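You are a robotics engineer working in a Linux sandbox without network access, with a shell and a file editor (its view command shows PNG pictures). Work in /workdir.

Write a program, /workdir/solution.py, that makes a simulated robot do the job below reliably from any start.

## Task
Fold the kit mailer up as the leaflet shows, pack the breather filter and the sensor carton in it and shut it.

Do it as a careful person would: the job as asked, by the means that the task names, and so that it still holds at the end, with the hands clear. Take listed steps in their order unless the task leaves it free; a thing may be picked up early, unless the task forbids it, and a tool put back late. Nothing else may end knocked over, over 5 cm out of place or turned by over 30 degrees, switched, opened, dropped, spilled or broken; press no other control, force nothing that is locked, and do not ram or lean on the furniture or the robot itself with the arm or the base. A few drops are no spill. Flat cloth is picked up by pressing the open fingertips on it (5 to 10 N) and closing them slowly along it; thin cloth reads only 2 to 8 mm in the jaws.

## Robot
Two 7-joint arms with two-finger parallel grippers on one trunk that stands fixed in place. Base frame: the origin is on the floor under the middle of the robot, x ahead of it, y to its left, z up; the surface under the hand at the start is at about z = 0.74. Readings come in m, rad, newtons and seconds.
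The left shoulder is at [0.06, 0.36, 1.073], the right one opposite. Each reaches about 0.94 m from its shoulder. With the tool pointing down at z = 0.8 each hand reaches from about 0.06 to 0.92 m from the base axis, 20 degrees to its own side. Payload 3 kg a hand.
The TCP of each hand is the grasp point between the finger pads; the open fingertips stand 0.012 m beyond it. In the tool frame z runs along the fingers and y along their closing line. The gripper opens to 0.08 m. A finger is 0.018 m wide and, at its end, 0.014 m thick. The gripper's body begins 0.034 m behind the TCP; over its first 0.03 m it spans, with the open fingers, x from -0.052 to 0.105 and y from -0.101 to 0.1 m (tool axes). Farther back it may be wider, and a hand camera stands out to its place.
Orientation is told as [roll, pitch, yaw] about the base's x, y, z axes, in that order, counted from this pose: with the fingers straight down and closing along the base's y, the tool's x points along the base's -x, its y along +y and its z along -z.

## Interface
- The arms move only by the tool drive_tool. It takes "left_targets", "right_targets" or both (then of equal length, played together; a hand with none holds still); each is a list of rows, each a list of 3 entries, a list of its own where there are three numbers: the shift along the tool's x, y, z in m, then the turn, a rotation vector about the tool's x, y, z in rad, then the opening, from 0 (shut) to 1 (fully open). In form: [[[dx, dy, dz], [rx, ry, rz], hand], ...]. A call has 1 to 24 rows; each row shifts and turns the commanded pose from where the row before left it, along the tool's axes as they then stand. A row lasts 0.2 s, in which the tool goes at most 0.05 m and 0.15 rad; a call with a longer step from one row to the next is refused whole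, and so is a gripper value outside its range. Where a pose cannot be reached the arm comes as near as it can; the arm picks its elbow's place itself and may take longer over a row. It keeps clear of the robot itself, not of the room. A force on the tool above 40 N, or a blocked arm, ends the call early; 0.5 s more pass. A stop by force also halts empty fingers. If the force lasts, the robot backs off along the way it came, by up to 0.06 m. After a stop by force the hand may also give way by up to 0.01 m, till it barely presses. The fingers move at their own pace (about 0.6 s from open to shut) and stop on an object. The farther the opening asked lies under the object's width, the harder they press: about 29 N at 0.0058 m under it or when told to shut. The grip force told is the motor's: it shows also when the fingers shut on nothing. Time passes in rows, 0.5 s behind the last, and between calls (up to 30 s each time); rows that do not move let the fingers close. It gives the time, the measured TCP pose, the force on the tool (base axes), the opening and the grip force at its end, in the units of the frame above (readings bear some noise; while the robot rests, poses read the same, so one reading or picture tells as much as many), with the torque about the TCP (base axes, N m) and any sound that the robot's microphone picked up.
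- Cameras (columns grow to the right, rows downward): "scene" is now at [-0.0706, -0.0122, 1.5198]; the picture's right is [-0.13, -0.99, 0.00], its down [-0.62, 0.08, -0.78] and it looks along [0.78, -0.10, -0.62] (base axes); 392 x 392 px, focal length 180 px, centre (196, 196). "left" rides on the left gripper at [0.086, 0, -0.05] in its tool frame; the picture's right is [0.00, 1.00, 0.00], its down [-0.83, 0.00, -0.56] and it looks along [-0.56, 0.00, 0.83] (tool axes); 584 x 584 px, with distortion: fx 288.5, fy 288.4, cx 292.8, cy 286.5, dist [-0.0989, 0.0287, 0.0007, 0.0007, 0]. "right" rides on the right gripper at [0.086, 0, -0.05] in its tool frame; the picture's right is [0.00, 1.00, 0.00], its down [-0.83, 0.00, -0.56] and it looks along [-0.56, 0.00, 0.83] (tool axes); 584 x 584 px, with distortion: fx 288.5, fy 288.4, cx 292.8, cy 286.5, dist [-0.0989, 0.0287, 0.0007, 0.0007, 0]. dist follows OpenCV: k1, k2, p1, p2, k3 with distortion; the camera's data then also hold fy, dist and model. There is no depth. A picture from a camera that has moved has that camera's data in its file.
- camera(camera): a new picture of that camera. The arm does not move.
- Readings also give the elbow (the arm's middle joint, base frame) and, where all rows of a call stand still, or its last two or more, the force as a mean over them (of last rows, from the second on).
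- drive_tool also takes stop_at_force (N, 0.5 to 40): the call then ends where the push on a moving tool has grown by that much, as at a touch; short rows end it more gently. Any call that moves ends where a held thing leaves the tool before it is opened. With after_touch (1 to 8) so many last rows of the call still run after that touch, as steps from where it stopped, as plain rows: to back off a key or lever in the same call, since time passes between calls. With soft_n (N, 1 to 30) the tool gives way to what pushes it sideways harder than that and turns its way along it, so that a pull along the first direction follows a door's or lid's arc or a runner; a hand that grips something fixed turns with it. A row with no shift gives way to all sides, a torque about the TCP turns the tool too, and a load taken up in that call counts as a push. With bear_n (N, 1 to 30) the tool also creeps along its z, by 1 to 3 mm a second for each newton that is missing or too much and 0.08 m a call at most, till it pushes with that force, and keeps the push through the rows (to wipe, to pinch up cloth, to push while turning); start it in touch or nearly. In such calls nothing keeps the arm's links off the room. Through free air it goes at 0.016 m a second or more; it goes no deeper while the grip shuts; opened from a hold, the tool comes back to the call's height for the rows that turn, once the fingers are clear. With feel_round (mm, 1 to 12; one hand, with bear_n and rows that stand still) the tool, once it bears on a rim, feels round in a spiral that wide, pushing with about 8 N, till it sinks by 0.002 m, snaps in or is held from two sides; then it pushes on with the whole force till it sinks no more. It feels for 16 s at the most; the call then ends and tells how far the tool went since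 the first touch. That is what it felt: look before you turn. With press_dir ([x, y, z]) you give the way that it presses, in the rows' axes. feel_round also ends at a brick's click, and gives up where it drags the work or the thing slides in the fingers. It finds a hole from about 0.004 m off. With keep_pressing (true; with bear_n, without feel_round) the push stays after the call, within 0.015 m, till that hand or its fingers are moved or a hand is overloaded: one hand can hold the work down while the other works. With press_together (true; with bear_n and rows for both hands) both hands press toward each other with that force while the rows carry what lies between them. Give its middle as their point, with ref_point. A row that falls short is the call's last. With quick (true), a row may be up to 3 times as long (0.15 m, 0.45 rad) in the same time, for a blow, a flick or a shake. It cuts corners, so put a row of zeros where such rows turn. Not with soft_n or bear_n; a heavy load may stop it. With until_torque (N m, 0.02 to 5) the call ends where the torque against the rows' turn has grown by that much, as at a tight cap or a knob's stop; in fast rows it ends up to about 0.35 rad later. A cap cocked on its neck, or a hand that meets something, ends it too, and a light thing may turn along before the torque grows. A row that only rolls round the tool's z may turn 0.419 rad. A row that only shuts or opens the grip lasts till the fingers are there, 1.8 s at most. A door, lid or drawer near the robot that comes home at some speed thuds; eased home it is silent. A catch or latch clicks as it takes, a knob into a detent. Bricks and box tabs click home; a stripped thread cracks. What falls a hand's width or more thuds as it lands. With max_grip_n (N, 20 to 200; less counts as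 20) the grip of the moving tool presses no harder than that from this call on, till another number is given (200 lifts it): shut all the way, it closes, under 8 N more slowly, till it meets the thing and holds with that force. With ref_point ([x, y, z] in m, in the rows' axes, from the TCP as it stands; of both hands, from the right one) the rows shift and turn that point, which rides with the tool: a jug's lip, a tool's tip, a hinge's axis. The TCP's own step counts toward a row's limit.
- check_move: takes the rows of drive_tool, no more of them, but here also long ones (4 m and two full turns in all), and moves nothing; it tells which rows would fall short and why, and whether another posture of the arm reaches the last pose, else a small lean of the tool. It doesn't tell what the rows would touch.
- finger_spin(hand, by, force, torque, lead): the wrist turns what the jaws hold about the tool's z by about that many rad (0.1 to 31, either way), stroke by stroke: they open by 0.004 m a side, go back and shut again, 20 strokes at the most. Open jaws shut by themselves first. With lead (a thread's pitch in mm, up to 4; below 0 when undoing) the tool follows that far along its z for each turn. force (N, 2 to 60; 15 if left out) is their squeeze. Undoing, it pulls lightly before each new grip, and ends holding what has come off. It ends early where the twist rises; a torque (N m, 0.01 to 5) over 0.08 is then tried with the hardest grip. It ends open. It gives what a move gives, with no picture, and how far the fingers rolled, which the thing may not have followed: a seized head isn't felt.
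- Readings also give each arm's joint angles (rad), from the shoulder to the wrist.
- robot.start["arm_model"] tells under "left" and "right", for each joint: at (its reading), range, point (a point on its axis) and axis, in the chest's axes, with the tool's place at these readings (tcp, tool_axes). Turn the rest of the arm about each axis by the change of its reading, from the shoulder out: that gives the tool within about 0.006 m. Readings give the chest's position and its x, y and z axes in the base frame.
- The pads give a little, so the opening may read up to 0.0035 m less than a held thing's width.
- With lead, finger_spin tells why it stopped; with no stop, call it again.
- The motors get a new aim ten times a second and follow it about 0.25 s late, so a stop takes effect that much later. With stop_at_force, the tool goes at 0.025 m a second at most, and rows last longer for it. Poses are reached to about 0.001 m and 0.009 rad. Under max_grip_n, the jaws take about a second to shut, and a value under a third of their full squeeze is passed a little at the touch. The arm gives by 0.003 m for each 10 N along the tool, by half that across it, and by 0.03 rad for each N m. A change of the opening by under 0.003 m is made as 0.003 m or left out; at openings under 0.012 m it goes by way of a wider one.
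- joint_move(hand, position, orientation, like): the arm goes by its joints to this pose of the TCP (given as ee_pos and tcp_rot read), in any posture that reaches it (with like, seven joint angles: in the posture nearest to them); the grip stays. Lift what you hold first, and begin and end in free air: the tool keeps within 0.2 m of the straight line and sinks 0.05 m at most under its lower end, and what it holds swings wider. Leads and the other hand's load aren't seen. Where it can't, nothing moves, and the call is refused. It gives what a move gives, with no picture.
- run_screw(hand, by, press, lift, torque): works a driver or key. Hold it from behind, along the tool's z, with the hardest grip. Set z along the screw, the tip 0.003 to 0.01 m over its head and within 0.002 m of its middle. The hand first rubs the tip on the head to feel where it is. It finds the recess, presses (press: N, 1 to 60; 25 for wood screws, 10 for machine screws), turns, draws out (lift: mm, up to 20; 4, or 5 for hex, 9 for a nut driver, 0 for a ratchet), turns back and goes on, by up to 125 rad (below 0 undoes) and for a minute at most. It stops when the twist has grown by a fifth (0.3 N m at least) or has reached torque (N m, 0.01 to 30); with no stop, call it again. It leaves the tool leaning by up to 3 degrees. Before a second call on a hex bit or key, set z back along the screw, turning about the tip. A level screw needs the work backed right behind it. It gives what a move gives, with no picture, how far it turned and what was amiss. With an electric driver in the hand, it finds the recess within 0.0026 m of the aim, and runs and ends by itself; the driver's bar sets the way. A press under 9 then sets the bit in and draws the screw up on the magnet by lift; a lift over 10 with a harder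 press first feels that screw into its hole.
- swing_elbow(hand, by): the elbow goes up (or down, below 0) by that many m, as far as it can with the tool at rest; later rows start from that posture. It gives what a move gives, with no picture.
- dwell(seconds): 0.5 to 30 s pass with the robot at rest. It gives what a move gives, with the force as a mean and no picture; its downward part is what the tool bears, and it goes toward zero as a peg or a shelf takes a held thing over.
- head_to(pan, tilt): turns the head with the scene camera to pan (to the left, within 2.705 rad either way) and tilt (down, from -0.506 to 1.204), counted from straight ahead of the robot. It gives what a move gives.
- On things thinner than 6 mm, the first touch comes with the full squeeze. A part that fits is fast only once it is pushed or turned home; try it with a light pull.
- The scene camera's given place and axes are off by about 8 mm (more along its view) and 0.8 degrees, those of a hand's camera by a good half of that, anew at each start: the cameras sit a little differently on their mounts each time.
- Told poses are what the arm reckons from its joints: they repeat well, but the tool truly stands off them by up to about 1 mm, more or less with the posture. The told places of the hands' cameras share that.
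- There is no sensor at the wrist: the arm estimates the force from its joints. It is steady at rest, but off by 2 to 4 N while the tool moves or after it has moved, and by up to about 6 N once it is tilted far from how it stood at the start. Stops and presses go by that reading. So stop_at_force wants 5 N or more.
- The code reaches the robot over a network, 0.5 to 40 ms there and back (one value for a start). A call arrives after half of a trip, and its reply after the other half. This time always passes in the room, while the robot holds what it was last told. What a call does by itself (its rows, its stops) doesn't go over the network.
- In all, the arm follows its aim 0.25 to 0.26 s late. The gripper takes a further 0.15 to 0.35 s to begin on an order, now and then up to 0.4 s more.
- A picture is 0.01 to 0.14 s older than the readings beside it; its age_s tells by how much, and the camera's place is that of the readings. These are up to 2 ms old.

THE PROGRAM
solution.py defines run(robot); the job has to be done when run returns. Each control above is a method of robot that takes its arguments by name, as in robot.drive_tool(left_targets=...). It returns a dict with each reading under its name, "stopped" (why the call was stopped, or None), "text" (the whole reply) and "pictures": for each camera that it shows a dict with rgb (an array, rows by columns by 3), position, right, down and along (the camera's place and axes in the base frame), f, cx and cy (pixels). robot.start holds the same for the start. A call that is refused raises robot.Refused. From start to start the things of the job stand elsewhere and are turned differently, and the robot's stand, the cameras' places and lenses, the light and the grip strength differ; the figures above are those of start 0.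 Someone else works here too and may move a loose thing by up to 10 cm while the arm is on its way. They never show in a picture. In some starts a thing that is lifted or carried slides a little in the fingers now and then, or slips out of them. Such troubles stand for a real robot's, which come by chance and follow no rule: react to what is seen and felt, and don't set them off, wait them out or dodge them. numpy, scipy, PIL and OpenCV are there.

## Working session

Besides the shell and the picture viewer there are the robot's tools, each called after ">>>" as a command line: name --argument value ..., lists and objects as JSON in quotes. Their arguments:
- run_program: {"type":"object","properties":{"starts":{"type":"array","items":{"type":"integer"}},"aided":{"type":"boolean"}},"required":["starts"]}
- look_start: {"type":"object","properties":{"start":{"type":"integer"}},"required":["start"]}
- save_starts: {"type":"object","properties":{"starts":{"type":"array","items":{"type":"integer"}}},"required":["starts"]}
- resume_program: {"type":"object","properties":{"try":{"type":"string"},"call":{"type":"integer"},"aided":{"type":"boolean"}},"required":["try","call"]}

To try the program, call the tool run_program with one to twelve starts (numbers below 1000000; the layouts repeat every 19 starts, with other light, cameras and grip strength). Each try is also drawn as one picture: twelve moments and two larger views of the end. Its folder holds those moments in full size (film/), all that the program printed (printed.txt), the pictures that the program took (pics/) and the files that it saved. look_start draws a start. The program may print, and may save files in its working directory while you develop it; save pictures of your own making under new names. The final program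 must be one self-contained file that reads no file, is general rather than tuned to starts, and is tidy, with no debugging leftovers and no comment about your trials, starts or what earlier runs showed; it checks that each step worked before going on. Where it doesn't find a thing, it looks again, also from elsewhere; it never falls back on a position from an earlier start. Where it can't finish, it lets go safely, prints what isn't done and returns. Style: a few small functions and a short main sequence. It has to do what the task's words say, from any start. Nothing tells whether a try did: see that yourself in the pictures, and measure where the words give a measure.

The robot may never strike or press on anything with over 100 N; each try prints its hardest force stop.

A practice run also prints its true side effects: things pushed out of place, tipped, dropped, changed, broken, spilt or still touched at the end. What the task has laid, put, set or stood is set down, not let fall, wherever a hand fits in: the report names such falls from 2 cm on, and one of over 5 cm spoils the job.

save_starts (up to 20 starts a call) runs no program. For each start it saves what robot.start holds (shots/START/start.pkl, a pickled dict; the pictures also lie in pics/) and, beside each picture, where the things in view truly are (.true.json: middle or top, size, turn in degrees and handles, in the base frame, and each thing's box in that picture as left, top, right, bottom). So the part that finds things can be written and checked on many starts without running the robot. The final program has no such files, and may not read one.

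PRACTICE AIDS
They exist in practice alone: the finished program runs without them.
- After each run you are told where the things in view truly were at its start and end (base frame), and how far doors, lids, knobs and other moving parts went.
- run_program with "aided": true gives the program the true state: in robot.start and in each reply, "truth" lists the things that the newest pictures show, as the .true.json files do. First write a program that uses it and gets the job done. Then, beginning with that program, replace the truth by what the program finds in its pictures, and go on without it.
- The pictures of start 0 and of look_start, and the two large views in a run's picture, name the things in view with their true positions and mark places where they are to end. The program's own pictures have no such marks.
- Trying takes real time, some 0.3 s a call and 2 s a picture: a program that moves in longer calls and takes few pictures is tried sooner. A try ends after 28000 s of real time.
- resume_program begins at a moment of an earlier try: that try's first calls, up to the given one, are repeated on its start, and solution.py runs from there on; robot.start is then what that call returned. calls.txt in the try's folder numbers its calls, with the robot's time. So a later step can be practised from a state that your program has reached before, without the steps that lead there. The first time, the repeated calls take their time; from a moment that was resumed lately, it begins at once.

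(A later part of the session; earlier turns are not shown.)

>>> run_program --starts '[27,19,29,32,37,1]' --aided true

```text
start 27: the program ran to its end; ended at 812 s after 366 calls; force stops 0; side effects: none; picture: runs/129_start27/film.png
truly, at the start (base frame, m): kit mailer middle [0.444, -0.102, 0.741], turned -123.0 degrees; breather filter middle [0.569, 0.263, 0.76], turned -19.0 degrees; kit mailer inside top [0.447, -0.104, 0.743], turned -123.0 degrees; sensor carton middle [0.57, -0.448, 0.754], turned -150.0 degrees; kit mailer right lid wing middle [0.543, -0.31, 0.741], turned to 0.0 degrees (shut 90.0, open 0.0); kit mailer left inner wall middle [0.557, 0.074, 0.741], turned to 0.0 degrees (shut 90.0, open 0.0); kit mailer left wall top middle [0.539, 0.045, 0.741], turned to 0.0 degrees (shut 90.0, open 0.0); kit mailer right back ear middle [0.452, -0.268, 0.741], turned to 0.0 degrees (shut 90.0, open 0.0); kit mailer lid middle [0.607, -0.207, 0.741], turned to -0.0 degrees (shut 90.0, open 0.0); kit mailer left outer wall middle [0.52, 0.016, 0.741], turned to 0.0 degrees (shut 90.0, open 0.0); kit mailer back wall middle [0.527, -0.155, 0.741], turned to -0.0 degrees (shut 90.0, open 0.0); kit mailer tuck flap middle [0.685, -0.258, 0.741], turned to -0.0 degrees (shut 90.0, open 0.0); kit mailer left back ear middle [0.598, -0.041, 0.741], turned to 0.0 degrees (shut 90.0, open 0.0); kit mailer left front ear middle [0.436, 0.064, 0.741], turned to -0.0 degrees (shut 90.0, open 0.0); kit mailer right outer wall middle [0.368, -0.22, 0.741], turned to 0.0 degrees (shut 90.0, open 0.0); kit mailer right wall top middle [0.349, -0.249, 0.741], turned to 0.0 degrees (shut 90.0, open 0.0)
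truly, at the end (base frame, m): kit mailer middle [0.536, 0.018, 0.741], turned -90.0 degrees; kit mailer left wall top middle [0.536, 0.123, 0.805], turned to 89.4 degrees (shut 90.0, open 0.0); kit mailer left outer wall middle [0.536, 0.127, 0.773], turned to 89.6 degrees (shut 90.0, open 0.0); kit mailer left inner wall middle [0.536, 0.119, 0.774], turned to 89.9 degrees (shut 90.0, open 0.0); kit mailer left lid wing middle [0.536, 0.113, 0.779], turned to 95.1 degrees (shut 90.0, open 0.0); kit mailer right wall top middle [0.536, -0.087, 0.805], turned to 89.4 degrees (shut 90.0, open 0.0); kit mailer right outer wall middle [0.536, -0.091, 0.773], turned to 89.6 degrees (shut 90.0, open 0.0); kit mailer right inner wall middle [0.536, -0.083, 0.774], turned to 89.9 degrees (shut 90.0, open 0.0); kit mailer lid middle [0.537, 0.018, 0.802], turned to 90.8 degrees (shut 90.0, open 0.0); kit mailer front wall middle [0.47, 0.018, 0.773], turned to 89.3 degrees (shut 90.0, open 0.0)
truly, parts that move: kit mailer right lid wing turns from 90 (shut) to 0 (open) degrees: 0 at the start, -1.3 to 158.1 on the way, 94.2 at the end; kit mailer left inner wall turns from 90 (shut) to 0 (open) degrees: 0 at the start, 0 to 108.3 on the way, 89.9 at the end; kit mailer left wall top turns from 90 (shut) to 0 (open) degrees: 0 at the start, 0 to 98.8 on the way, 89.4 at the end; kit mailer right back ear turns from 90 (shut) to 0 (open) degrees: 0 at the start, -39.2 to 153.9 on the way, 89.6 at the end; kit mailer lid turns from 90 (shut) to 0 (open) degrees: -0 at the start, -15.1 to 90.9 on the way, 90.8 at the end; kit mailer left outer wall turns from 90 (shut) to 0 (open) degrees: 0 at the start, 0 to 90.4 on the way, 89.6 at the end; kit mailer back wall turns from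 90 (shut) to 0 (open) degrees: -0 at the start, -0.2 to 151.2 on the way, 91.1 at the end; kit mailer tuck flap turns from 90 (shut) to 0 (open) degrees: -0 at the start, -14.7 to 137 on the way, 88.8 at the end

start 19: the program ran to its end; ended at 812 s after 373 calls; force stops 0; side effects: none; picture: runs/129_start19/film.png
truly, at the start (base frame, m): kit mailer middle [0.53, 0.05, 0.741], turned -93.0 degrees; breather filter middle [0.686, 0.25, 0.76], turned 163.0 degrees; kit mailer inside top [0.534, 0.05, 0.743], turned -93.0 degrees; sensor carton middle [0.662, -0.178, 0.754], turned 0.0 degrees; kit mailer right inner wall middle [0.519, -0.159, 0.741], turned to 0.0 degrees (shut 90.0, open 0.0); kit mailer right wall top middle [0.521, -0.124, 0.741], turned to 0.0 degrees (shut 90.0, open 0.0); kit mailer left inner wall middle [0.54, 0.259, 0.741], turned to 0.0 degrees (shut 90.0, open 0.0); kit mailer right outer wall middle [0.523, -0.09, 0.741], turned to 0.0 degrees (shut 90.0, open 0.0); kit mailer left wall top middle [0.538, 0.225, 0.741], turned to 0.0 degrees (shut 90.0, open 0.0); kit mailer right back ear middle [0.62, -0.089, 0.741], turned to 0.0 degrees (shut 90.0, open 0.0); kit mailer left outer wall middle [0.537, 0.19, 0.741], turned to 0.0 degrees (shut 90.0, open 0.0); kit mailer right front ear middle [0.426, -0.08, 0.741], turned to -0.0 degrees (shut 90.0, open 0.0); kit mailer left front ear middle [0.44, 0.19, 0.741], turned to -0.0 degrees (shut 90.0, open 0.0); kit mailer left back ear middle [0.633, 0.18, 0.741], turned to 0.0 degrees (shut 90.0, open 0.0); kit mailer right lid wing middle [0.72, -0.08, 0.741], turned to 0.0 degrees (shut 90.0, open 0.0); kit mailer back wall middle [0.628, 0.045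, 0.741], turned to -0.0 degrees (shut 90.0, open 0.0)
truly, at the end (base frame, m): kit mailer left wall top middle [0.528, 0.123, 0.805], turned to 89.8 degrees (shut 90.0, open 0.0); kit mailer left outer wall middle [0.528, 0.127, 0.773], turned to 89.6 degrees (shut 90.0, open 0.0); kit mailer left inner wall middle [0.528, 0.119, 0.774], turned to 89.6 degrees (shut 90.0, open 0.0); kit mailer left lid wing middle [0.528, 0.114, 0.779], turned to 93.4 degrees (shut 90.0, open 0.0); kit mailer right wall top middle [0.529, -0.087, 0.805], turned to 89.3 degrees (shut 90.0, open 0.0); kit mailer right outer wall middle [0.529, -0.091, 0.773], turned to 89.6 degrees (shut 90.0, open 0.0); kit mailer right inner wall middle [0.529, -0.083, 0.774], turned to 90.1 degrees (shut 90.0, open 0.0); kit mailer right lid wing middle [0.528, -0.077, 0.779], turned to 94.3 degrees (shut 90.0, open 0.0); kit mailer lid middle [0.529, 0.018, 0.802], turned to 90.9 degrees (shut 90.0, open 0.0); kit mailer front wall middle [0.462, 0.018, 0.773], turned to 89.2 degrees (shut 90.0, open 0.0)
truly, parts that move: kit mailer right inner wall turns from 90 (shut) to 0 (open) degrees: 0 at the start, 0 to 101.9 on the way, 90.1 at the end; kit mailer right wall top turns from 90 (shut) to 0 (open) degrees: 0 at the start, -0.2 to 98.9 on the way, 89.3 at the end; kit mailer left inner wall turns from 90 (shut) to 0 (open) degrees: 0 at the start, -0.1 to 108 on the way, 89.6 at the end; kit mailer right outer wall turns from 90 (shut) to 0 (open) degrees: 0 at the start, -4.9 to 90.4 on the way, 89.6 at the end; kit mailer left wall top turns from 90 (shut) to 0 (open) degrees: 0 at the start, 0 to 98.7 on the way, 89.8 at the end; kit mailer right back ear turns from 90 (shut)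 to 0 (open) degrees: 0 at the start, -38.6 to 155.8 on the way, 89.6 at the end; kit mailer left outer wall turns from 90 (shut) to 0 (open) degrees: 0 at the start, 0 to 90.4 on the way, 89.6 at the end; kit mailer right front ear turns from 90 (shut) to 0 (open) degrees: -0 at the start, -39.4 to 167.7 on the way, 89.6 at the end

start 29: the program ran to its end; ended at 837 s after 370 calls; force stops 0; side effects: none; picture: runs/129_start29/film.png
truly, at the start (base frame, m): kit mailer middle [0.532, 0.044, 0.741], turned 91.0 degrees; breather filter middle [0.748, 0.299, 0.76], turned -73.0 degrees; kit mailer inside top [0.528, 0.044, 0.743], turned 91.0 degrees; sensor carton middle [0.458, -0.287, 0.754], turned 132.0 degrees; kit mailer left inner wall middle [0.534, -0.165, 0.741], turned to 0.0 degrees (shut 90.0, open 0.0); kit mailer left front ear middle [0.63, -0.09, 0.741], turned to -0.0 degrees (shut 90.0, open 0.0); kit mailer left wall top middle [0.534, -0.131, 0.741], turned to 0.0 degrees (shut 90.0, open 0.0); kit mailer right inner wall middle [0.53, 0.253, 0.741], turned to 0.0 degrees (shut 90.0, open 0.0); kit mailer left outer wall middle [0.534, -0.096, 0.741], turned to 0.0 degrees (shut 90.0, open 0.0); kit mailer right wall top middle [0.531, 0.219, 0.741], turned to 0.0 degrees (shut 90.0, open 0.0); kit mailer right front ear middle [0.628, 0.179, 0.741], turned to -0.0 degrees (shut 90.0, open 0.0); kit mailer right outer wall middle [0.531, 0.184, 0.741], turned to 0.0 degrees (shut 90.0, open 0.0); kit mailer left back ear middle [0.437, -0.092, 0.741], turned to 0.0 degrees (shut 90.0, open 0.0); kit mailer right back ear middle [0.434, 0.178, 0.741], turned to 0.0 degrees (shut 90.0, open 0.0); leaflet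 middle [0.901, -0.017, 0.873], turned -95.0 degrees; kit mailer front wall middle [0.63, 0.045, 0.741], turned to 0.0 degrees (shut 90.0, open 0.0)
truly, at the end (base frame, m): kit mailer middle [0.532, 0.016, 0.741], turned -90.0 degrees; kit mailer left wall top middle [0.532, 0.121, 0.805], turned to 89.6 degrees (shut 90.0, open 0.0); kit mailer left outer wall middle [0.532, 0.124, 0.773], turned to 89.6 degrees (shut 90.0, open 0.0); kit mailer left inner wall middle [0.532, 0.117, 0.774], turned to 89.7 degrees (shut 90.0, open 0.0); kit mailer left lid wing middle [0.532, 0.112, 0.779], turned to 92.7 degrees (shut 90.0, open 0.0); kit mailer right wall top middle [0.532, -0.089, 0.805], turned to 89.5 degrees (shut 90.0, open 0.0); kit mailer right outer wall middle [0.532, -0.093, 0.773], turned to 89.6 degrees (shut 90.0, open 0.0); kit mailer right inner wall middle [0.532, -0.086, 0.774], turned to 89.9 degrees (shut 90.0, open 0.0); kit mailer right lid wing middle [0.532, -0.079, 0.779], turned to 94.3 degrees (shut 90.0, open 0.0); kit mailer lid middle [0.533, 0.016, 0.802], turned to 90.8 degrees (shut 90.0, open 0.0); kit mailer front wall middle [0.466, 0.016, 0.773], turned to 89.2 degrees (shut 90.0, open 0.0)
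truly, parts that move: kit mailer left inner wall turns from 90 (shut) to 0 (open) degrees: 0 at the start, 0 to 107.2 on the way, 89.7 at the end; kit mailer left front ear turns from 90 (shut) to 0 (open) degrees: -0 at the start, -29.1 to 166.2 on the way, 89.6 at the end; kit mailer left wall top turns from 90 (shut) to 0 (open) degrees: 0 at the start, 0 to 99.4 on the way, 89.6 at the end; kit mailer right inner wall turns from 90 (shut) to 0 (open) degrees: 0 at the start, 0 to 109.4 on the way, 89.9 at the end; kit mailer left outer wall turns from 90 (shut) to 0 (open) degrees: 0 at the start, 0 to 90.4 on the way, 89.6 at the end; kit mailer right wall top turns from 90 (shut) to 0 (open) degrees: 0 at the start, -0.3 to 92.5 on the way, 89.5 at the end; kit mailer right front ear turns from 90 (shut) to 0 (open) degrees: -0 at the start, -29.1 to 166.1 on the way, 89.6 at the end; kit mailer right outer wall turns from 90 (shut) to 0 (open) degrees: 0 at the start, -4.3 to 90.4 on the way, 89.6 at the end

start 32: the program ran to its end; ended at 812 s after 367 calls; force stops 0; side effects: none; picture: runs/129_start32/film.png
truly, at the start (base frame, m): kit mailer middle [0.535, 0.051, 0.741], turned -60.0 degrees; breather filter middle [0.862, 0.405, 0.76], turned -38.0 degrees; kit mailer inside top [0.539, 0.053, 0.743], turned -60.0 degrees; sensor carton middle [0.811, -0.164, 0.754], turned -27.0 degrees; kit mailer right inner wall middle [0.64, -0.13, 0.741], turned to 0.0 degrees (shut 90.0, open 0.0); kit mailer right wall top middle [0.623, -0.101, 0.741], turned to 0.0 degrees (shut 90.0, open 0.0); kit mailer right outer wall middle [0.605, -0.07, 0.741], turned to 0.0 degrees (shut 90.0, open 0.0); kit mailer right back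 ear middle [0.687, -0.017, 0.741], turned to 0.0 degrees (shut 90.0, open 0.0); kit mailer right front ear middle [0.519, -0.115, 0.741], turned to -0.0 degrees (shut 90.0, open 0.0); kit mailer right lid wing middle [0.765, 0.045, 0.741], turned to 0.0 degrees (shut 90.0, open 0.0); kit mailer back wall middle [0.62, 0.1, 0.741], turned to -0.0 degrees (shut 90.0, open 0.0); kit mailer front wall middle [0.451, 0.002, 0.741], turned to 0.0 degrees (shut 90.0, open 0.0); kit mailer lid middle [0.703, 0.148, 0.741], turned to -0.0 degrees (shut 90.0, open 0.0); clipboard middle [0.94, -0.36, 0.749], turned -85.0 degrees; leaflet middle [1.001, 0.046, 0.873], turned -90.0 degrees
truly, at the end (base frame, m): kit mailer middle [0.545, 0.018, 0.741], turned -90.0 degrees; kit mailer left wall top middle [0.545, 0.123, 0.805], turned to 89.4 degrees (shut 90.0, open 0.0); kit mailer left outer wall middle [0.545, 0.126, 0.773], turned to 89.6 degrees (shut 90.0, open 0.0); kit mailer left inner wall middle [0.545, 0.119, 0.774], turned to 90.0 degrees (shut 90.0, open 0.0); kit mailer right wall top middle [0.545, -0.088, 0.805], turned to 89.2 degrees (shut 90.0, open 0.0); kit mailer right outer wall middle [0.545, -0.091, 0.773], turned to 89.6 degrees (shut 90.0, open 0.0); kit mailer right inner wall middle [0.545, -0.084, 0.774], turned to 90.1 degrees (shut 90.0, open 0.0); kit mailer right lid wing middle [0.545, -0.078, 0.779], turned to 93.6 degrees (shut 90.0, open 0.0); kit mailer lid middle [0.546, 0.018, 0.802], turned to 90.9 degrees (shut 90.0, open 0.0); kit mailer front wall middle [0.478, 0.018, 0.773], turned to 89.2 degrees (shut 90.0, open 0.0)
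truly, parts that move: kit mailer right inner wall turns from 90 (shut) to 0 (open) degrees: 0 at the start, 0 to 106.6 on the way, 90.1 at the end; kit mailer right wall top turns from 90 (shut) to 0 (open) degrees: 0 at the start, -0.3 to 94.9 on the way, 89.2 at the end; kit mailer right outer wall turns from 90 (shut) to 0 (open) degrees: 0 at the start, -3.9 to 90.4 on the way, 89.6 at the end; kit mailer right back ear turns from 90 (shut) to 0 (open) degrees: 0 at the start, -38.9 to 155.4 on the way, 89.6 at the end; kit mailer right front ear turns from 90 (shut) to 0 (open) degrees: -0 at the start, -37.7 to 167.7 on the way, 89.6 at the end; kit mailer right lid wing turns from 90 (shut) to 0 (open) degrees: 0 at the start, -1.3 to 156.5 on the way, 93.6 at the end; kit mailer back wall turns from 90 (shut) to 0 (open) degrees: -0 at the start, -0.2 to 151.1 on the way, 91.2 at the end; kit mailer front wall turns from 90 (shut) to 0 (open) degrees: 0 at the start, 0 to 151 on the way, 89.2 at the end

start 37: the program ran to its end; ended at 889 s after 403 calls; force stops 0; side effects: none; picture: runs/129_start37/film.png
truly, at the start (base frame, m): kit mailer middle [0.498, 0.097, 0.741], turned -54.0 degrees; breather filter middle [0.825, 0.341, 0.76], turned 87.0 degrees; kit mailer inside top [0.501, 0.099, 0.743], turned -54.0 degrees; sensor carton middle [0.704, -0.174, 0.754], turned 171.0 degrees; kit mailer right inner wall middle [0.621, -0.072, 0.741], turned to 0.0 degrees (shut 90.0, open 0.0); kit mailer right wall top middle [0.601, -0.044, 0.741], turned to 0.0 degrees (shut 90.0, open 0.0); kit mailer right outer wall middle [0.58, -0.016, 0.741], turned to 0.0 degrees (shut 90.0, open 0.0); kit mailer right front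 ear middle [0.499, -0.069, 0.741], turned to -0.0 degrees (shut 90.0, open 0.0); kit mailer right back ear middle [0.655, 0.045, 0.741], turned to 0.0 degrees (shut 90.0, open 0.0); kit mailer front wall middle [0.419, 0.039, 0.741], turned to 0.0 degrees (shut 90.0, open 0.0); kit mailer back wall middle [0.577, 0.155, 0.741], turned to -0.0 degrees (shut 90.0, open 0.0); kit mailer right lid wing middle [0.727, 0.115, 0.741], turned to 0.0 degrees (shut 90.0, open 0.0); kit mailer lid middle [0.654, 0.212, 0.741], turned to -0.0 degrees (shut 90.0, open 0.0)
truly, at the end (base frame, m): kit mailer middle [0.55, 0.015, 0.741], turned -90.0 degrees; sensor carton middle [0.542, -0.027, 0.757], turned -180.0 degrees; kit mailer left lid wing middle [0.548, 0.111, 0.825], turned to 92.6 degrees (shut 90.0, open 0.0); kit mailer left wall top middle [0.551, 0.12, 0.805], turned to 90.0 degrees (shut 90.0, open 0.0); kit mailer left outer wall middle [0.551, 0.124, 0.773], turned to 89.6 degrees (shut 90.0, open 0.0); kit mailer left front ear middle [0.515, 0.12, 0.771], turned to 89.6 degrees (shut 90.0, open 0.0); kit mailer left inner wall middle [0.551, 0.117, 0.773], turned to 89.3 degrees (shut 90.0, open 0.0); kit mailer right lid wing middle [0.548, -0.079, 0.825], turned to 97.2 degrees (shut 90.0, open 0.0); kit mailer right wall top middle [0.55, -0.09, 0.805], turned to 89.2 degrees (shut 90.0, open 0.0); kit mailer right outer wall middle [0.55, -0.093, 0.773], turned to 89.6 degrees (shut 90.0, open 0.0); kit mailer tuck flap middle [0.484, 0.015, 0.872], turned to 54.1 degrees (shut 90.0, open 0.0); kit mailer lid middle [0.563, 0.015, 0.843], turned to 52.8 degrees (shut 90.0, open 0.0); kit mailer front wall middle [0.484, 0.015, 0.773], turned to 90.9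 degrees (shut 90.0, open 0.0)
truly, parts that move: kit mailer right inner wall turns from 90 (shut) to 0 (open) degrees: 0 at the start, 0 to 107.9 on the way, 90.1 at the end; kit mailer right wall top turns from 90 (shut) to 0 (open) degrees: 0 at the start, -0.3 to 98 on the way, 89.2 at the end; kit mailer right outer wall turns from 90 (shut) to 0 (open) degrees: 0 at the start, -6.1 to 90.4 on the way, 89.6 at the end; kit mailer right front ear turns from 90 (shut) to 0 (open) degrees: -0 at the start, -39.6 to 167.4 on the way, 89.6 at the end; kit mailer right back ear turns from 90 (shut) to 0 (open) degrees: 0 at the start, -40 to 153.7 on the way, 89.6 at the end; kit mailer front wall turns from 90 (shut) to 0 (open) degrees: 0 at the start, 0 to 151.5 on the way, 90.9 at the end; kit mailer back wall turns from 90 (shut) to 0 (open) degrees: -0 at the start, -0.1 to 151.4 on the way, 91.2 at the end; kit mailer right lid wing turns from 90 (shut) to 0 (open) degrees: 0 at the start, -0.4 to 162.6 on the way, 97.2 at the end
stand the carton aside: the fingers missed the carton
shut the lid: the lid crease stands at 55 degrees
shut the lid: the lid stands half shut
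shut the lid: the lid stands half shut
shut the lid: the lid stands half shut

start 1: the program ran to its end; ended at 800 s after 366 calls; force stops 0; side effects: none; picture: runs/129_start1/film.png
truly, at the start (base frame, m): kit mailer middle [0.424, 0.019, 0.741], turned -78.0 degrees; breather filter middle [0.539, 0.289, 0.76], turned 150.0 degrees; kit mailer inside top [0.428, 0.019, 0.743], turned -78.0 degrees; sensor carton middle [0.723, -0.167, 0.754], turned -176.0 degrees; kit mailer left back ear middle [0.492, 0.17, 0.741], turned to 0.0 degrees (shut 90.0, open 0.0); kit mailer left wall top middle [0.389, 0.19, 0.741], turned to 0.0 degrees (shut 90.0, open 0.0); kit mailer left outer wall middle [0.396, 0.156, 0.741], turned to 0.0 degrees (shut 90.0, open 0.0); kit mailer left inner wall middle [0.382, 0.224, 0.741], turned to 0.0 degrees (shut 90.0, open 0.0); kit mailer left lid wing middle [0.592, 0.176, 0.741], turned to 0.0 degrees (shut 90.0, open 0.0); kit mailer back wall middle [0.52, 0.038, 0.741], turned to -0.0 degrees (shut 90.0, open 0.0); kit mailer lid middle [0.614, 0.058, 0.741], turned to -0.0 degrees (shut 90.0, open 0.0); kit mailer left front ear middle [0.302, 0.131, 0.741], turned to -0.0 degrees (shut 90.0, open 0.0); kit mailer tuck flap middle [0.705, 0.076, 0.741], turned to -0.0 degrees (shut 90.0, open 0.0); kit mailer front wall middle [0.328, -0.001, 0.741], turned to 0.0 degrees (shut 90.0, open 0.0); kit mailer right inner wall middle [0.466, -0.186, 0.741], turned to 0.0 degrees (shut 90.0, open 0.0); kit mailer right wall top middle [0.459, -0.153, 0.741], turned to 0.0 degrees (shut 90.0, open 0.0)
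truly, at the end (base frame, m): kit mailer left wall top middle [0.531, 0.121, 0.805], turned to 89.7 degrees (shut 90.0, open 0.0); kit mailer left outer wall middle [0.531, 0.125, 0.773], turned to 89.6 degrees (shut 90.0, open 0.0); kit mailer left inner wall middle [0.531, 0.117, 0.774], turned to 89.6 degrees (shut 90.0, open 0.0); kit mailer left lid wing middle [0.53, 0.111, 0.779], turned to 94.6 degrees (shut 90.0, open 0.0); kit mailer right wall top middle [0.527, -0.089, 0.805], turned to 89.5 degrees (shut 90.0, open 0.0); kit mailer right outer wall middle [0.526, -0.092, 0.773], turned to 89.6 degrees (shut 90.0, open 0.0); kit mailer right inner wall middle [0.527, -0.085, 0.774], turned to 89.9 degrees (shut 90.0, open 0.0); kit mailer right lid wing middle [0.526, -0.08, 0.779], turned to 92.3 degrees (shut 90.0, open 0.0); clipboard middle [0.84, -0.41, 0.749], turned -85.0 degrees; kit mailer lid middle [0.529, 0.016, 0.802], turned to 90.8 degrees (shut 90.0, open 0.0); kit mailer front wall middle [0.462, 0.017, 0.773], turned to 89.2 degrees (shut 90.0, open 0.0)
truly, parts that move: kit mailer left back ear turns from 90 (shut) to 0 (open) degrees: 0 at the start, -39.7 to 156 on the way, 89.6 at the end; kit mailer left wall top turns from 90 (shut) to 0 (open) degrees: 0 at the start, 0 to 99.4 on the way, 89.7 at the end; kit mailer left outer wall turns from 90 (shut) to 0 (open) degrees: 0 at the start, 0 to 90.4 on the way, 89.6 at the end; kit mailer left inner wall turns from 90 (shut) to 0 (open) degrees: 0 at the start, 0 to 108 on the way, 89.6 at the end; kit mailer left lid wing turns from 90 (shut) to 0 (open) degrees: 0 at the start, -0.1 to 158.6 on the way, 94.6 at the end; kit mailer back wall turns from 90 (shut) to 0 (open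) degrees: -0 at the start, -0.1 to 151.3 on the way, 91.2 at the end; kit mailer lid turns from 90 (shut) to 0 (open) degrees: -0 at the start, -15.5 to 90.8 on the way, 90.8 at the end; kit mailer left front ear turns from 90 (shut) to 0 (open) degrees: -0 at the start, -41 to 165.8 on the way, 89.6 at the end
```

```bash
cd /workdir; ls -d runs/129*; for s in 37 1 19 27 29 32; do echo "#### $s"; sed -n '/== 13/,$p' runs/129_start$s/log.txt | cut -c1-200 | head -50; done
```

```text
runs/129_start1
runs/129_start19
runs/129_start27
runs/129_start29
runs/129_start32
runs/129_start37
#### 37
== 13 fold the wings and the flap call 323 t=670
  326 take_hold:791 flap=-0 @[523.7  14.    0.1] r[ 66. -59. 216.] F[-3. -2.  1.] w3/37
  330 fold_wing:920 lw=155 l[ 41.  75. 151.] F[-4.  3. -2.]
  332 fold_wing:922 lw=93 l[ 34. 126. 151.] F[-0. -1. -1.]
  346 fold_wing:920 rw=163 @[521.2  15.   -1. ] r[ 44. -76. 152.] F[-1. -3. -1.]
  348 fold_wing:922 rw=97 r[  36. -126.  151.] F[ 0. -1. -0.]
  350 crease_flap:1040 lid=-14 l[103.  59. 212.] F[-0.  4. 17.] w3/37
  351 crease_flap:1041 flap=82 l[ 77.  59. 198.] F[-1. -2. 16.] w3/37
  352 crease_flap:1042 lid=-5 flap=42 l[ 60.  60. 212.] F[-1. -0.  1.] w3/37
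  353 crease_flap:1043 lid=-2 l[ 60.  60. 212.] F[-1.  0. -1.]
  359 LOOK [521.8  14.5  -0.1] err [-1.1  0.2 -0. ] lid=-1(-2) flap=40(40) lw=94(93) rw=96(97) n=622 6s
== 14 shut the lid call 359 t=774
  360 tuck_flap_in:1079 l[ 73.  -0. 249.] F[-2.  3. -1.]
  361 tuck_flap_in:1080 flap=87 l[ 51.  -1. 199.] F[-4.  2.  4.]
  362 tuck_flap_in:1082 lid=31 flap=116 @[527.2  14.4  -0.3] t18 l[ 53.  -1. 164.] F[-5.  4. 12.] w34/16
  364 tuck_flap_in:1084 lid=47 flap=100 @[542.4  14.8  -0.3] l[-10.  -0. 130.] F[-0.  2.  2.]
  365 tuck_flap_in:1086 lid=71 flap=88 @[551.8  14.7  -0. ] l[-32.  -0.  88.] F[-3.  1.  1.]
  366 tuck_flap_in:1088 lid=77 flap=67 l[-38.   0.  99.] F[-2.  3.  2.]
  367 shut_lid:1102 lid=86 flap=57 l[-32.  -1.  71.] F[-2. -1.  6.]
  368 shut_lid:1103 flap=48 l[-32.  -1.  69.] F[-4.  3. 18.]
  369 shut_lid:1104 lid=79 flap=54 l[-31.   0.  83.] F[-1.  2. -1.]
  370 shut_lid:1105 lid=53 l[-32.   1. 183.] F[-3.  3. -2.]
  371 shut_lid:1106 l[ -0. 290. 202.] F[-2.  3.  0.] r[  -0. -290.  201.] F[-0.  1. -1.]
  372 views_from:487 l[ 29. 290. 171.] F[-1.  2. -1.] r[  30. -290.  170.] F[-1. -0.  1.]
  375 LOOK [548.2  14.6  -0.2] err [-2.1 -0.3  0.1] lid=55(53) n=454 4s
PRINT shut the lid: the lid crease stands at 55 degrees
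  375 WITHDRAW
  376 withdraw:1139 l[  9. 290. 171.] F[-1.  2. -1.]
  377 withdraw:1142 l[  8. 339. 269.] F[-2.  1. -2.]
  378 withdraw:1139 r[  10. -290.  170.] F[-1.  1.  0.]
  379 withdraw:1142 r[  10. -340.  269.] F[ 0.  0. -2.]
  380 home:257 l[-30. 382. 248.] F[-1.  1.  0.] r[ -27. -411.  248.] F[ 0. -1. -0.]
  383 views_from:487 l[ 30. 190. 379.] F[-3.  2. -0.] r[  29. -190.  380.] F[-0.  1. -1.]
  386 LOOK [548.5  15.   -0.2] err [-1.9 -0.  -0. ] front=92(91) back=90(91) lid=54(53) flap=54(54) lfe=87(90) lbe=86(90) lo=137(90) lt=90(90) li=90(89) lw=94(93) rfe=87(90) rbe=86(90) ro=91(90) rt=89
PRINT shut the lid: the lid stands half shut
  386 WITHDRAW
  387 home:257 l[-30. 384. 247.] F[-1.  1.  1.] r[ -28. -415.  248.] F[-2.  1. -0.]
  390 views_from:487 l[ 29. 190. 380.] F[-2.  4. -1.] r[  31. -190.  380.] F[-2.  0.  0.]
  393 LOOK [550.2  15.   -0.2] err [-0.2 -0.  -0. ] front=90(91) back=91(91) lid=53(53) flap=54(54) lfe=87(90) lbe=87(90) lo=140(90) lt=90(90) li=90(89) lw=86(93) rfe=88(90) rbe=88(90) ro=90(90) rt=89
PRINT shut the lid: the lid stands half shut
  393 WITHDRAW
  394 home:257 l[-32. 385. 248.] F[-3.  2.  1.] r[ -30. -414.  247.] F[-1.  1. -1.]
  397 views_from:487 l[ 29. 188. 379.] F[-2.  3. -1.] r[  28. -190.  381.] F[-1.  1.  2.]
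  400 LOOK [549.2  15.5  -0.2] err [-1.2  0.5  0. ] front=91(91) back=90(91) lid=54(53) flap=54(54) lfe=87(90) lbe=87(90) lo=140(90) lt=90(90) li=90(89) lw=86(93) rfe=87(90) rbe=88(90) ro=90(90) rt=89
PRINT shut the lid: the lid stands half shut
  400 WITHDRAW
  401 home:257 l[-29. 385. 248.] F[-2.  3.  1.] r[ -26. -415.  247.] F[ 2.  1. -1.]
GAVE UP
#### 1
== 13 fold the wings and the flap call 306 t=640
  313 fold_wing:920 lw=159 l[ 44.  75. 151.] F[-4.  4. -1.]
  315 fold_wing:922 lw=95 l[ 37. 125. 151.] F[-1.  1. -1.]
  329 fold_wing:920 rw=155 r[ 43. -77. 150.] F[-4. -5.  0.]
  331 fold_wing:922 rw=92 r[  36. -127.  150.] F[-1. -0.  1.]
  333 crease_flap:1040 lid=-16 l[106.  58. 211.] F[ 0.  3. 14.] w3/38
  334 crease_flap:1041 flap=83 l[ 80.  57. 198.] F[ 1.  1. 17.] w3/38
  335 crease_flap:1042 lid=-3 flap=41 @[516.9  15.1  -0.5] l[ 62.  59. 212.] F[-1. -0. -2.] w3/38
  342 LOOK [516.1  15.3  -0.7] err [-0.5  0.1 -0. ] lid=-2(-2) flap=40(40) lw=95(95) rw=94(92) n=583 5s
== 14 shut the lid call 342 t=746
  343 tuck_flap_in:1079 l[ 77.  -1. 250.] F[-1.  1.  0.]
  344 tuck_flap_in:1080 flap=88 l[ 54.  -1. 199.] F[-2.  1.  5.]
  345 tuck_flap_in:1082 lid=1 flap=137 @[519.2  15.6  -1.1] l[ 56.  -1. 161.] F[-1. -1.  5.]
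  347 tuck_flap_in:1084 lid=36 flap=131 @[514.6  15.8  -0.8] l[ -7.  -1. 130.] F[-2. -0.  2.]
  348 tuck_flap_in:1086 lid=64 flap=135 @[518.6  15.6  -0.7] l[-27.  -1.  88.] F[-2. -0.  4.] w39/3
  349 tuck_flap_in:1088 lid=70 flap=102 @[521.2  16.   -1. ] l[-35.  -1.  99.] F[1. 2. 1.]
  350 shut_lid:1102 lid=88 flap=91 @[528.6  16.   -1.2] l[-28.  -1.  68.] F[-2.  2.  3.]
  351 shut_lid:1103 lid=91 flap=89 l[-28.  -1.  64.] F[-2.  2.  7.]
  352 shut_lid:1104 l[-28.  -1.  83.] F[-1.  2. -1.]
  353 shut_lid:1105 l[-28.  -0. 183.] F[-2.  2. -2.]
  354 shut_lid:1106 l[  2. 289. 201.] F[-1. -0. -0.] r[  -1. -290.  200.] F[-1. -2.  2.]
  355 views_from:487 l[ 33. 289. 171.] F[-1.  2. -1.] r[  29. -291.  170.] F[-1. -1.  0.]
  358 LOOK [526.9  16.3  -1.2] err [-1.7  0.3  0. ] lid=91(91) n=398 3s
  358 WITHDRAW
DONE 799.9 {'lbe': 90, 'lt': 90, 'lo': 90, 'li': 90, 'lw': 95, 'back': 91, 'lid': 91, 'lfe': 90, 'flap': 89, 'front': 89, 'ri': 90, 'rt': 90, 'ro': 90, 'rbe': 90, 'rfe': 90, 'rw': 92} {'filter': array
#### 19
== 13 fold the wings and the flap call 313 t=653
  316 take_hold:791 flap=0 r[ 67. -59. 218.] F[-1. -0. -0.] w3/44
  320 fold_wing:920 lw=157 l[ 42.  76. 150.] F[-4.  4.  0.]
  322 fold_wing:922 lw=94 l[ 35. 126. 151.] F[-3. -1. -0.]
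  336 fold_wing:920 rw=158 @[520.7  17.    0.1] r[ 44. -78. 150.] F[-3. -3. -2.]
  338 fold_wing:922 rw=94 r[  37. -127.  150.] F[-1. -1. -0.]
  340 crease_flap:1040 lid=-15 l[105.  59. 210.] F[ 2.  1. 18.] w3/44
  341 crease_flap:1041 flap=83 l[ 78.  59. 198.] F[ 0.  1. 19.] w3/44
  342 crease_flap:1042 lid=-5 flap=43 l[ 61.  59. 211.] F[-3.  0.  2.] w3/44
  343 crease_flap:1043 lid=-2 flap=40 l[ 61.  60. 210.] F[-2.  2.  0.]
  349 LOOK [522.9  17.8   0.8] err [ 0.5 -0.2  0. ] lid=-1(-2) flap=40(40) lw=94(94) rw=96(94) n=588 5s
== 14 shut the lid call 349 t=760
  350 tuck_flap_in:1079 l[ 73.  -0. 248.] F[ 0. -1.  1.]
  351 tuck_flap_in:1080 flap=88 @[524.8  17.6   0.5] l[ 50.   0. 197.] F[-2. -0.  6.]
  352 tuck_flap_in:1082 lid=3 flap=138 l[ 52.   0. 159.] F[-0. -2.  5.]
  354 tuck_flap_in:1084 back=91 lid=36 flap=133 @[517.4  18.    0.8] l[ -9.   0. 129.] F[-0.  0.  4.]
  355 tuck_flap_in:1086 lid=64 flap=137 @[520.2  18.4   0.5] l[-30.   1.  86.] F[-3.  2.  3.]
  356 tuck_flap_in:1088 lid=72 flap=102 @[525.6  18.4   0.3] l[-37.   2.  97.] F[2. 0. 3.]
  357 shut_lid:1102 lid=89 flap=91 @[528.6  18.    0.2] l[-30.   1.  67.] F[0. 0. 4.]
  358 shut_lid:1103 l[-30.   1.  63.] F[-3.  3. 12.]
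  359 shut_lid:1104 l[-30.   1.  81.] F[-0.  1. -0.]
  360 shut_lid:1105 l[-29.   1. 181.] F[-1. -0.  0.]
  361 shut_lid:1106 l[  1. 290. 201.] F[-0. -1.  0.] r[   0. -290.  200.] F[-1.  0. -0.]
  362 views_from:487 l[ 31. 291. 170.] F[-1. -1.  1.] r[  30. -290.  170.] F[-1.  0.  0.]
  365 LOOK [528.1  18.1   0.3] err [-0.5  0.1  0.1] lid=91(91) n=415 3s
  365 WITHDRAW
DONE 811.7 {'ri': 90, 'rt': 89, 'li': 90, 'ro': 90, 'lt': 90, 'rbe': 90, 'lo': 90, 'rfe': 90, 'lfe': 90, 'lbe': 90, 'rw': 94, 'back': 91, 'lw': 93, 'front': 89, 'lid': 91, 'flap': 89} {'filter': array
#### 27
== 13 fold the wings and the flap call 306 t=649
  309 take_hold:791 lid=1 @[523.3  15.8   0.4] r[ 65. -59. 216.] F[0. 1. 1.] w3/35
  313 fold_wing:920 lw=161 l[ 43.  75. 150.] F[-2.  7. -2.]
  315 fold_wing:922 lw=96 l[ 36. 125. 151.] F[-2.  2. -2.]
  329 fold_wing:920 rw=158 r[ 45. -76. 150.] F[-0. -0.  2.]
  331 fold_wing:922 rw=94 r[  38. -126.  150.] F[-1. -0.  1.]
  333 crease_flap:1040 lid=-15 l[106.  59. 211.] F[ 0.  4. 14.] w3/35
  334 crease_flap:1041 flap=82 l[ 80.  59. 198.] F[ 4.  2. 16.] w3/35
  335 crease_flap:1042 lid=-3 flap=41 @[526.7  16.9   0.2] l[ 62.  60. 211.] F[ 1.  0. -3.] w3/35
  342 LOOK [526.7  16.2   0.2] err [-0.5 -0.8  0.2] lid=-2(-2) flap=40(40) lw=97(96) rw=96(94) n=588 6s
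== 14 shut the lid call 342 t=754
  343 tuck_flap_in:1079 l[ 77.  -0. 249.] F[-3.  2. -1.]
  344 tuck_flap_in:1080 flap=88 l[ 54.  -0. 198.] F[-3.  3.  4.]
  345 tuck_flap_in:1082 lid=1 flap=137 @[530.4  17.4  -0.3] l[ 56.  -0. 160.] F[-5.  4.  3.]
  347 tuck_flap_in:1084 lid=36 flap=131 @[525.4  17.    0.2] l[ -7.  -0. 129.] F[-0.  1.  0.]
  348 tuck_flap_in:1086 lid=64 flap=136 @[527.6  17.4   0.3] l[-27.  -0.  87.] F[-1.  3.  4.] w39/3
  349 tuck_flap_in:1088 lid=72 flap=102 @[533.4  17.6   0.3] l[-36.  -0.  98.] F[-3.  3. -1.]
  350 shut_lid:1102 lid=88 flap=91 @[535.6  18.4  -0.3] l[-28.  -0.  67.] F[-2.  4.  2.]
  351 shut_lid:1103 lid=91 flap=89 l[-27.   0.  64.] F[-4.  7. 10.]
  352 shut_lid:1104 l[-28.  -0.  82.] F[-2.  3. -1.]
  353 shut_lid:1105 l[-28.   0. 181.] F[-4.  4. -4.]
  354 shut_lid:1106 l[  1. 289. 201.] F[-1.  4. -2.] r[   0. -291.  200.] F[-1. -0.  4.]
  355 views_from:487 l[ 31. 291. 172.] F[-1.  2. -2.] r[  30. -290.  169.] F[ 0. -0.  1.]
  358 LOOK [534.6  17.2  -0.4] err [-1.6 -0.8 -0.4] lid=91(91) n=418 3s
  358 WITHDRAW
DONE 811.9 {'rw': 94, 'li': 90, 'lt': 89, 'rbe': 90, 'lid': 91, 'lo': 90, 'back': 91, 'flap': 89, 'lbe': 90, 'lfe': 90, 'ro': 90, 'rt': 89, 'ri': 90, 'rfe': 90, 'lw': 95, 'front': 89} {'filter': array
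#### 29
== 13 fold the wings and the flap call 310 t=678
  317 fold_wing:920 lw=156 l[ 42.  74. 151.] F[-4.  2. -1.]
  319 fold_wing:922 lw=93 l[ 35. 124. 151.] F[-2. -2. -2.]
  333 fold_wing:920 rw=158 @[516.3  14.   -0.1] r[ 42. -75. 151.] F[-0. -0. -0.]
  335 fold_wing:922 rw=94 r[  35. -125.  151.] F[ 2.  1. -1.]
  337 crease_flap:1040 lid=-15 l[104.  58. 211.] F[ 1.  1. 14.] w3/22
  338 crease_flap:1041 lid=-11 flap=82 l[ 77.  58. 198.] F[-0. -2. 16.] w3/21
  339 crease_flap:1042 lid=-4 flap=42 @[518.7  15.2   0.3] l[ 61.  59. 211.] F[-3. -1. -0.] w3/22
  346 LOOK [519.4  15.6   0.2] err [-1.   0.2 -0.1] lid=-2(-2) flap=39(40) lw=94(93) rw=96(94) n=600 6s
== 14 shut the lid call 346 t=781
  347 tuck_flap_in:1079 l[ 77.  -1. 249.] F[-1. -1. -1.]
  348 tuck_flap_in:1080 flap=87 l[ 54.  -1. 199.] F[-1. -0.  2.]
  349 tuck_flap_in:1082 lid=2 flap=136 @[522.2  16.    0. ] l[ 55.  -1. 161.] F[-1. -2.  2.]
  351 tuck_flap_in:1084 back=91 lid=38 flap=128 @[518.2  15.8   0. ] l[-10.  -1. 130.] F[ 0. -2.  1.]
  352 tuck_flap_in:1086 lid=65 @[523.6  16.    0.2] l[-31.  -1.  87.] F[-1. -0.  1.] w39/3
  353 tuck_flap_in:1088 lid=72 flap=102 @[530.2  15.8  -0.5] l[-39.  -1.  99.] F[ 0. -2.  1.]
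  354 shut_lid:1102 lid=88 flap=92 l[-31.  -1.  69.] F[ 0. -1.  0.]
  355 shut_lid:1103 lid=91 flap=89 l[-31.  -1.  63.] F[-1. -1.  2.]
  356 shut_lid:1104 l[-31.  -1.  83.] F[-1. -2. -1.]
  357 shut_lid:1105 l[-31.  -0. 183.] F[-1. -1. -2.]
  358 shut_lid:1106 l[ -1. 289. 202.] F[-0. -1. -2.] r[  -1. -289.  200.] F[2. 1. 1.]
  359 views_from:487 l[ 29. 288. 171.] F[-1. -2. -1.] r[  30. -289.  170.] F[ 1. -1. -0.]
  362 LOOK [530.5  16.5  -0.1] err [-1.7  0.5 -0.1] lid=90(91) n=387 4s
  362 WITHDRAW
DONE 836.7 {'li': 90, 'lfe': 90, 'lt': 90, 'ri': 90, 'lo': 90, 'rt': 90, 'rfe': 90, 'ro': 90, 'lbe': 90, 'rbe': 90, 'front': 89, 'rw': 94, 'back': 91, 'lw': 93, 'lid': 91, 'flap': 89} {'filter': array
#### 32
== 13 fold the wings and the flap call 307 t=651
  314 fold_wing:920 lw=158 l[ 43.  75. 151.] F[-3.  2. -2.]
  316 fold_wing:922 lw=95 l[ 37. 126. 151.] F[ 0. -1. -1.]
  330 fold_wing:920 rw=156 @[522.4  16.    0.2] r[ 43. -75. 150.] F[-1. -1.  0.]
  332 fold_wing:922 rw=94 r[  37. -126.  150.] F[-1. -0.  0.]
  334 crease_flap:1040 lid=-16 l[106.  60. 211.] F[ 3.  1. 13.] w3/29
  335 crease_flap:1041 lid=-9 flap=81 l[ 80.  60. 198.] F[-1. -3. 15.] w3/29
  336 crease_flap:1042 lid=-3 flap=40 @[529.9  16.7   0. ] l[ 62.  60. 213.] F[-2. -1. -0.] w3/28
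  343 LOOK [530.1  16.2   0.2] err [ 0.3 -0.4  0.1] lid=-2(-2) flap=39(40) lw=96(95) rw=95(94) n=606 6s
== 14 shut the lid call 343 t=757
  344 tuck_flap_in:1079 l[ 79.  -0. 249.] F[ 1.  0. -1.]
  345 tuck_flap_in:1080 lid=2 flap=82 @[537.8  15.2   2.1] l[ 55.  -1. 199.] F[-0. -2.  3.]
  346 tuck_flap_in:1082 lid=6 flap=134 @[543.6  16.    1.8] l[ 56.  -0. 161.] F[ 1. -1.  3.]
  348 tuck_flap_in:1084 lid=39 flap=125 @[533.4  17.8   0.2] l[ -9.   0. 131.] F[ 2. -3.  0.]
  349 tuck_flap_in:1086 lid=66 @[539.6  17.4   0.3] l[-29.   0.  88.] F[-3. -1.  2.]
  350 tuck_flap_in:1088 lid=72 flap=102 @[542.8  18.    0. ] l[-37.   0.  99.] F[ 1. -0. -1.]
  351 shut_lid:1102 lid=88 flap=92 @[545.2  17.8   0. ] l[-30.  -0.  68.] F[ 2. -1.  0.]
  352 shut_lid:1103 lid=91 flap=89 l[-29.  -0.  63.] F[-1.  0.  3.]
  353 shut_lid:1104 l[-30.   1.  82.] F[-0. -1. -2.]
  354 shut_lid:1105 l[-29.   0. 183.] F[ 1. -2. -2.]
  355 shut_lid:1106 l[  1. 291. 202.] F[ 1. -1. -0.] r[   0. -289.  200.] F[-1. -1.  1.]
  356 views_from:487 l[ 31. 290. 172.] F[ 0. -0. -1.] r[  30. -289.  169.] F[-0. -1.  1.]
  359 LOOK [544.9  17.1   0.2] err [-0.3 -0.7  0.2] lid=92(91) n=395 3s
  359 WITHDRAW
DONE 811.5 {'ri': 90, 'rt': 89, 'ro': 90, 'rbe': 90, 'rfe': 90, 'rw': 94, 'back': 91, 'front': 89, 'lid': 91, 'lbe': 90, 'li': 90, 'lw': 94, 'lo': 90, 'lfe': 90, 'flap': 89, 'lt': 89} {'filter': array
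```

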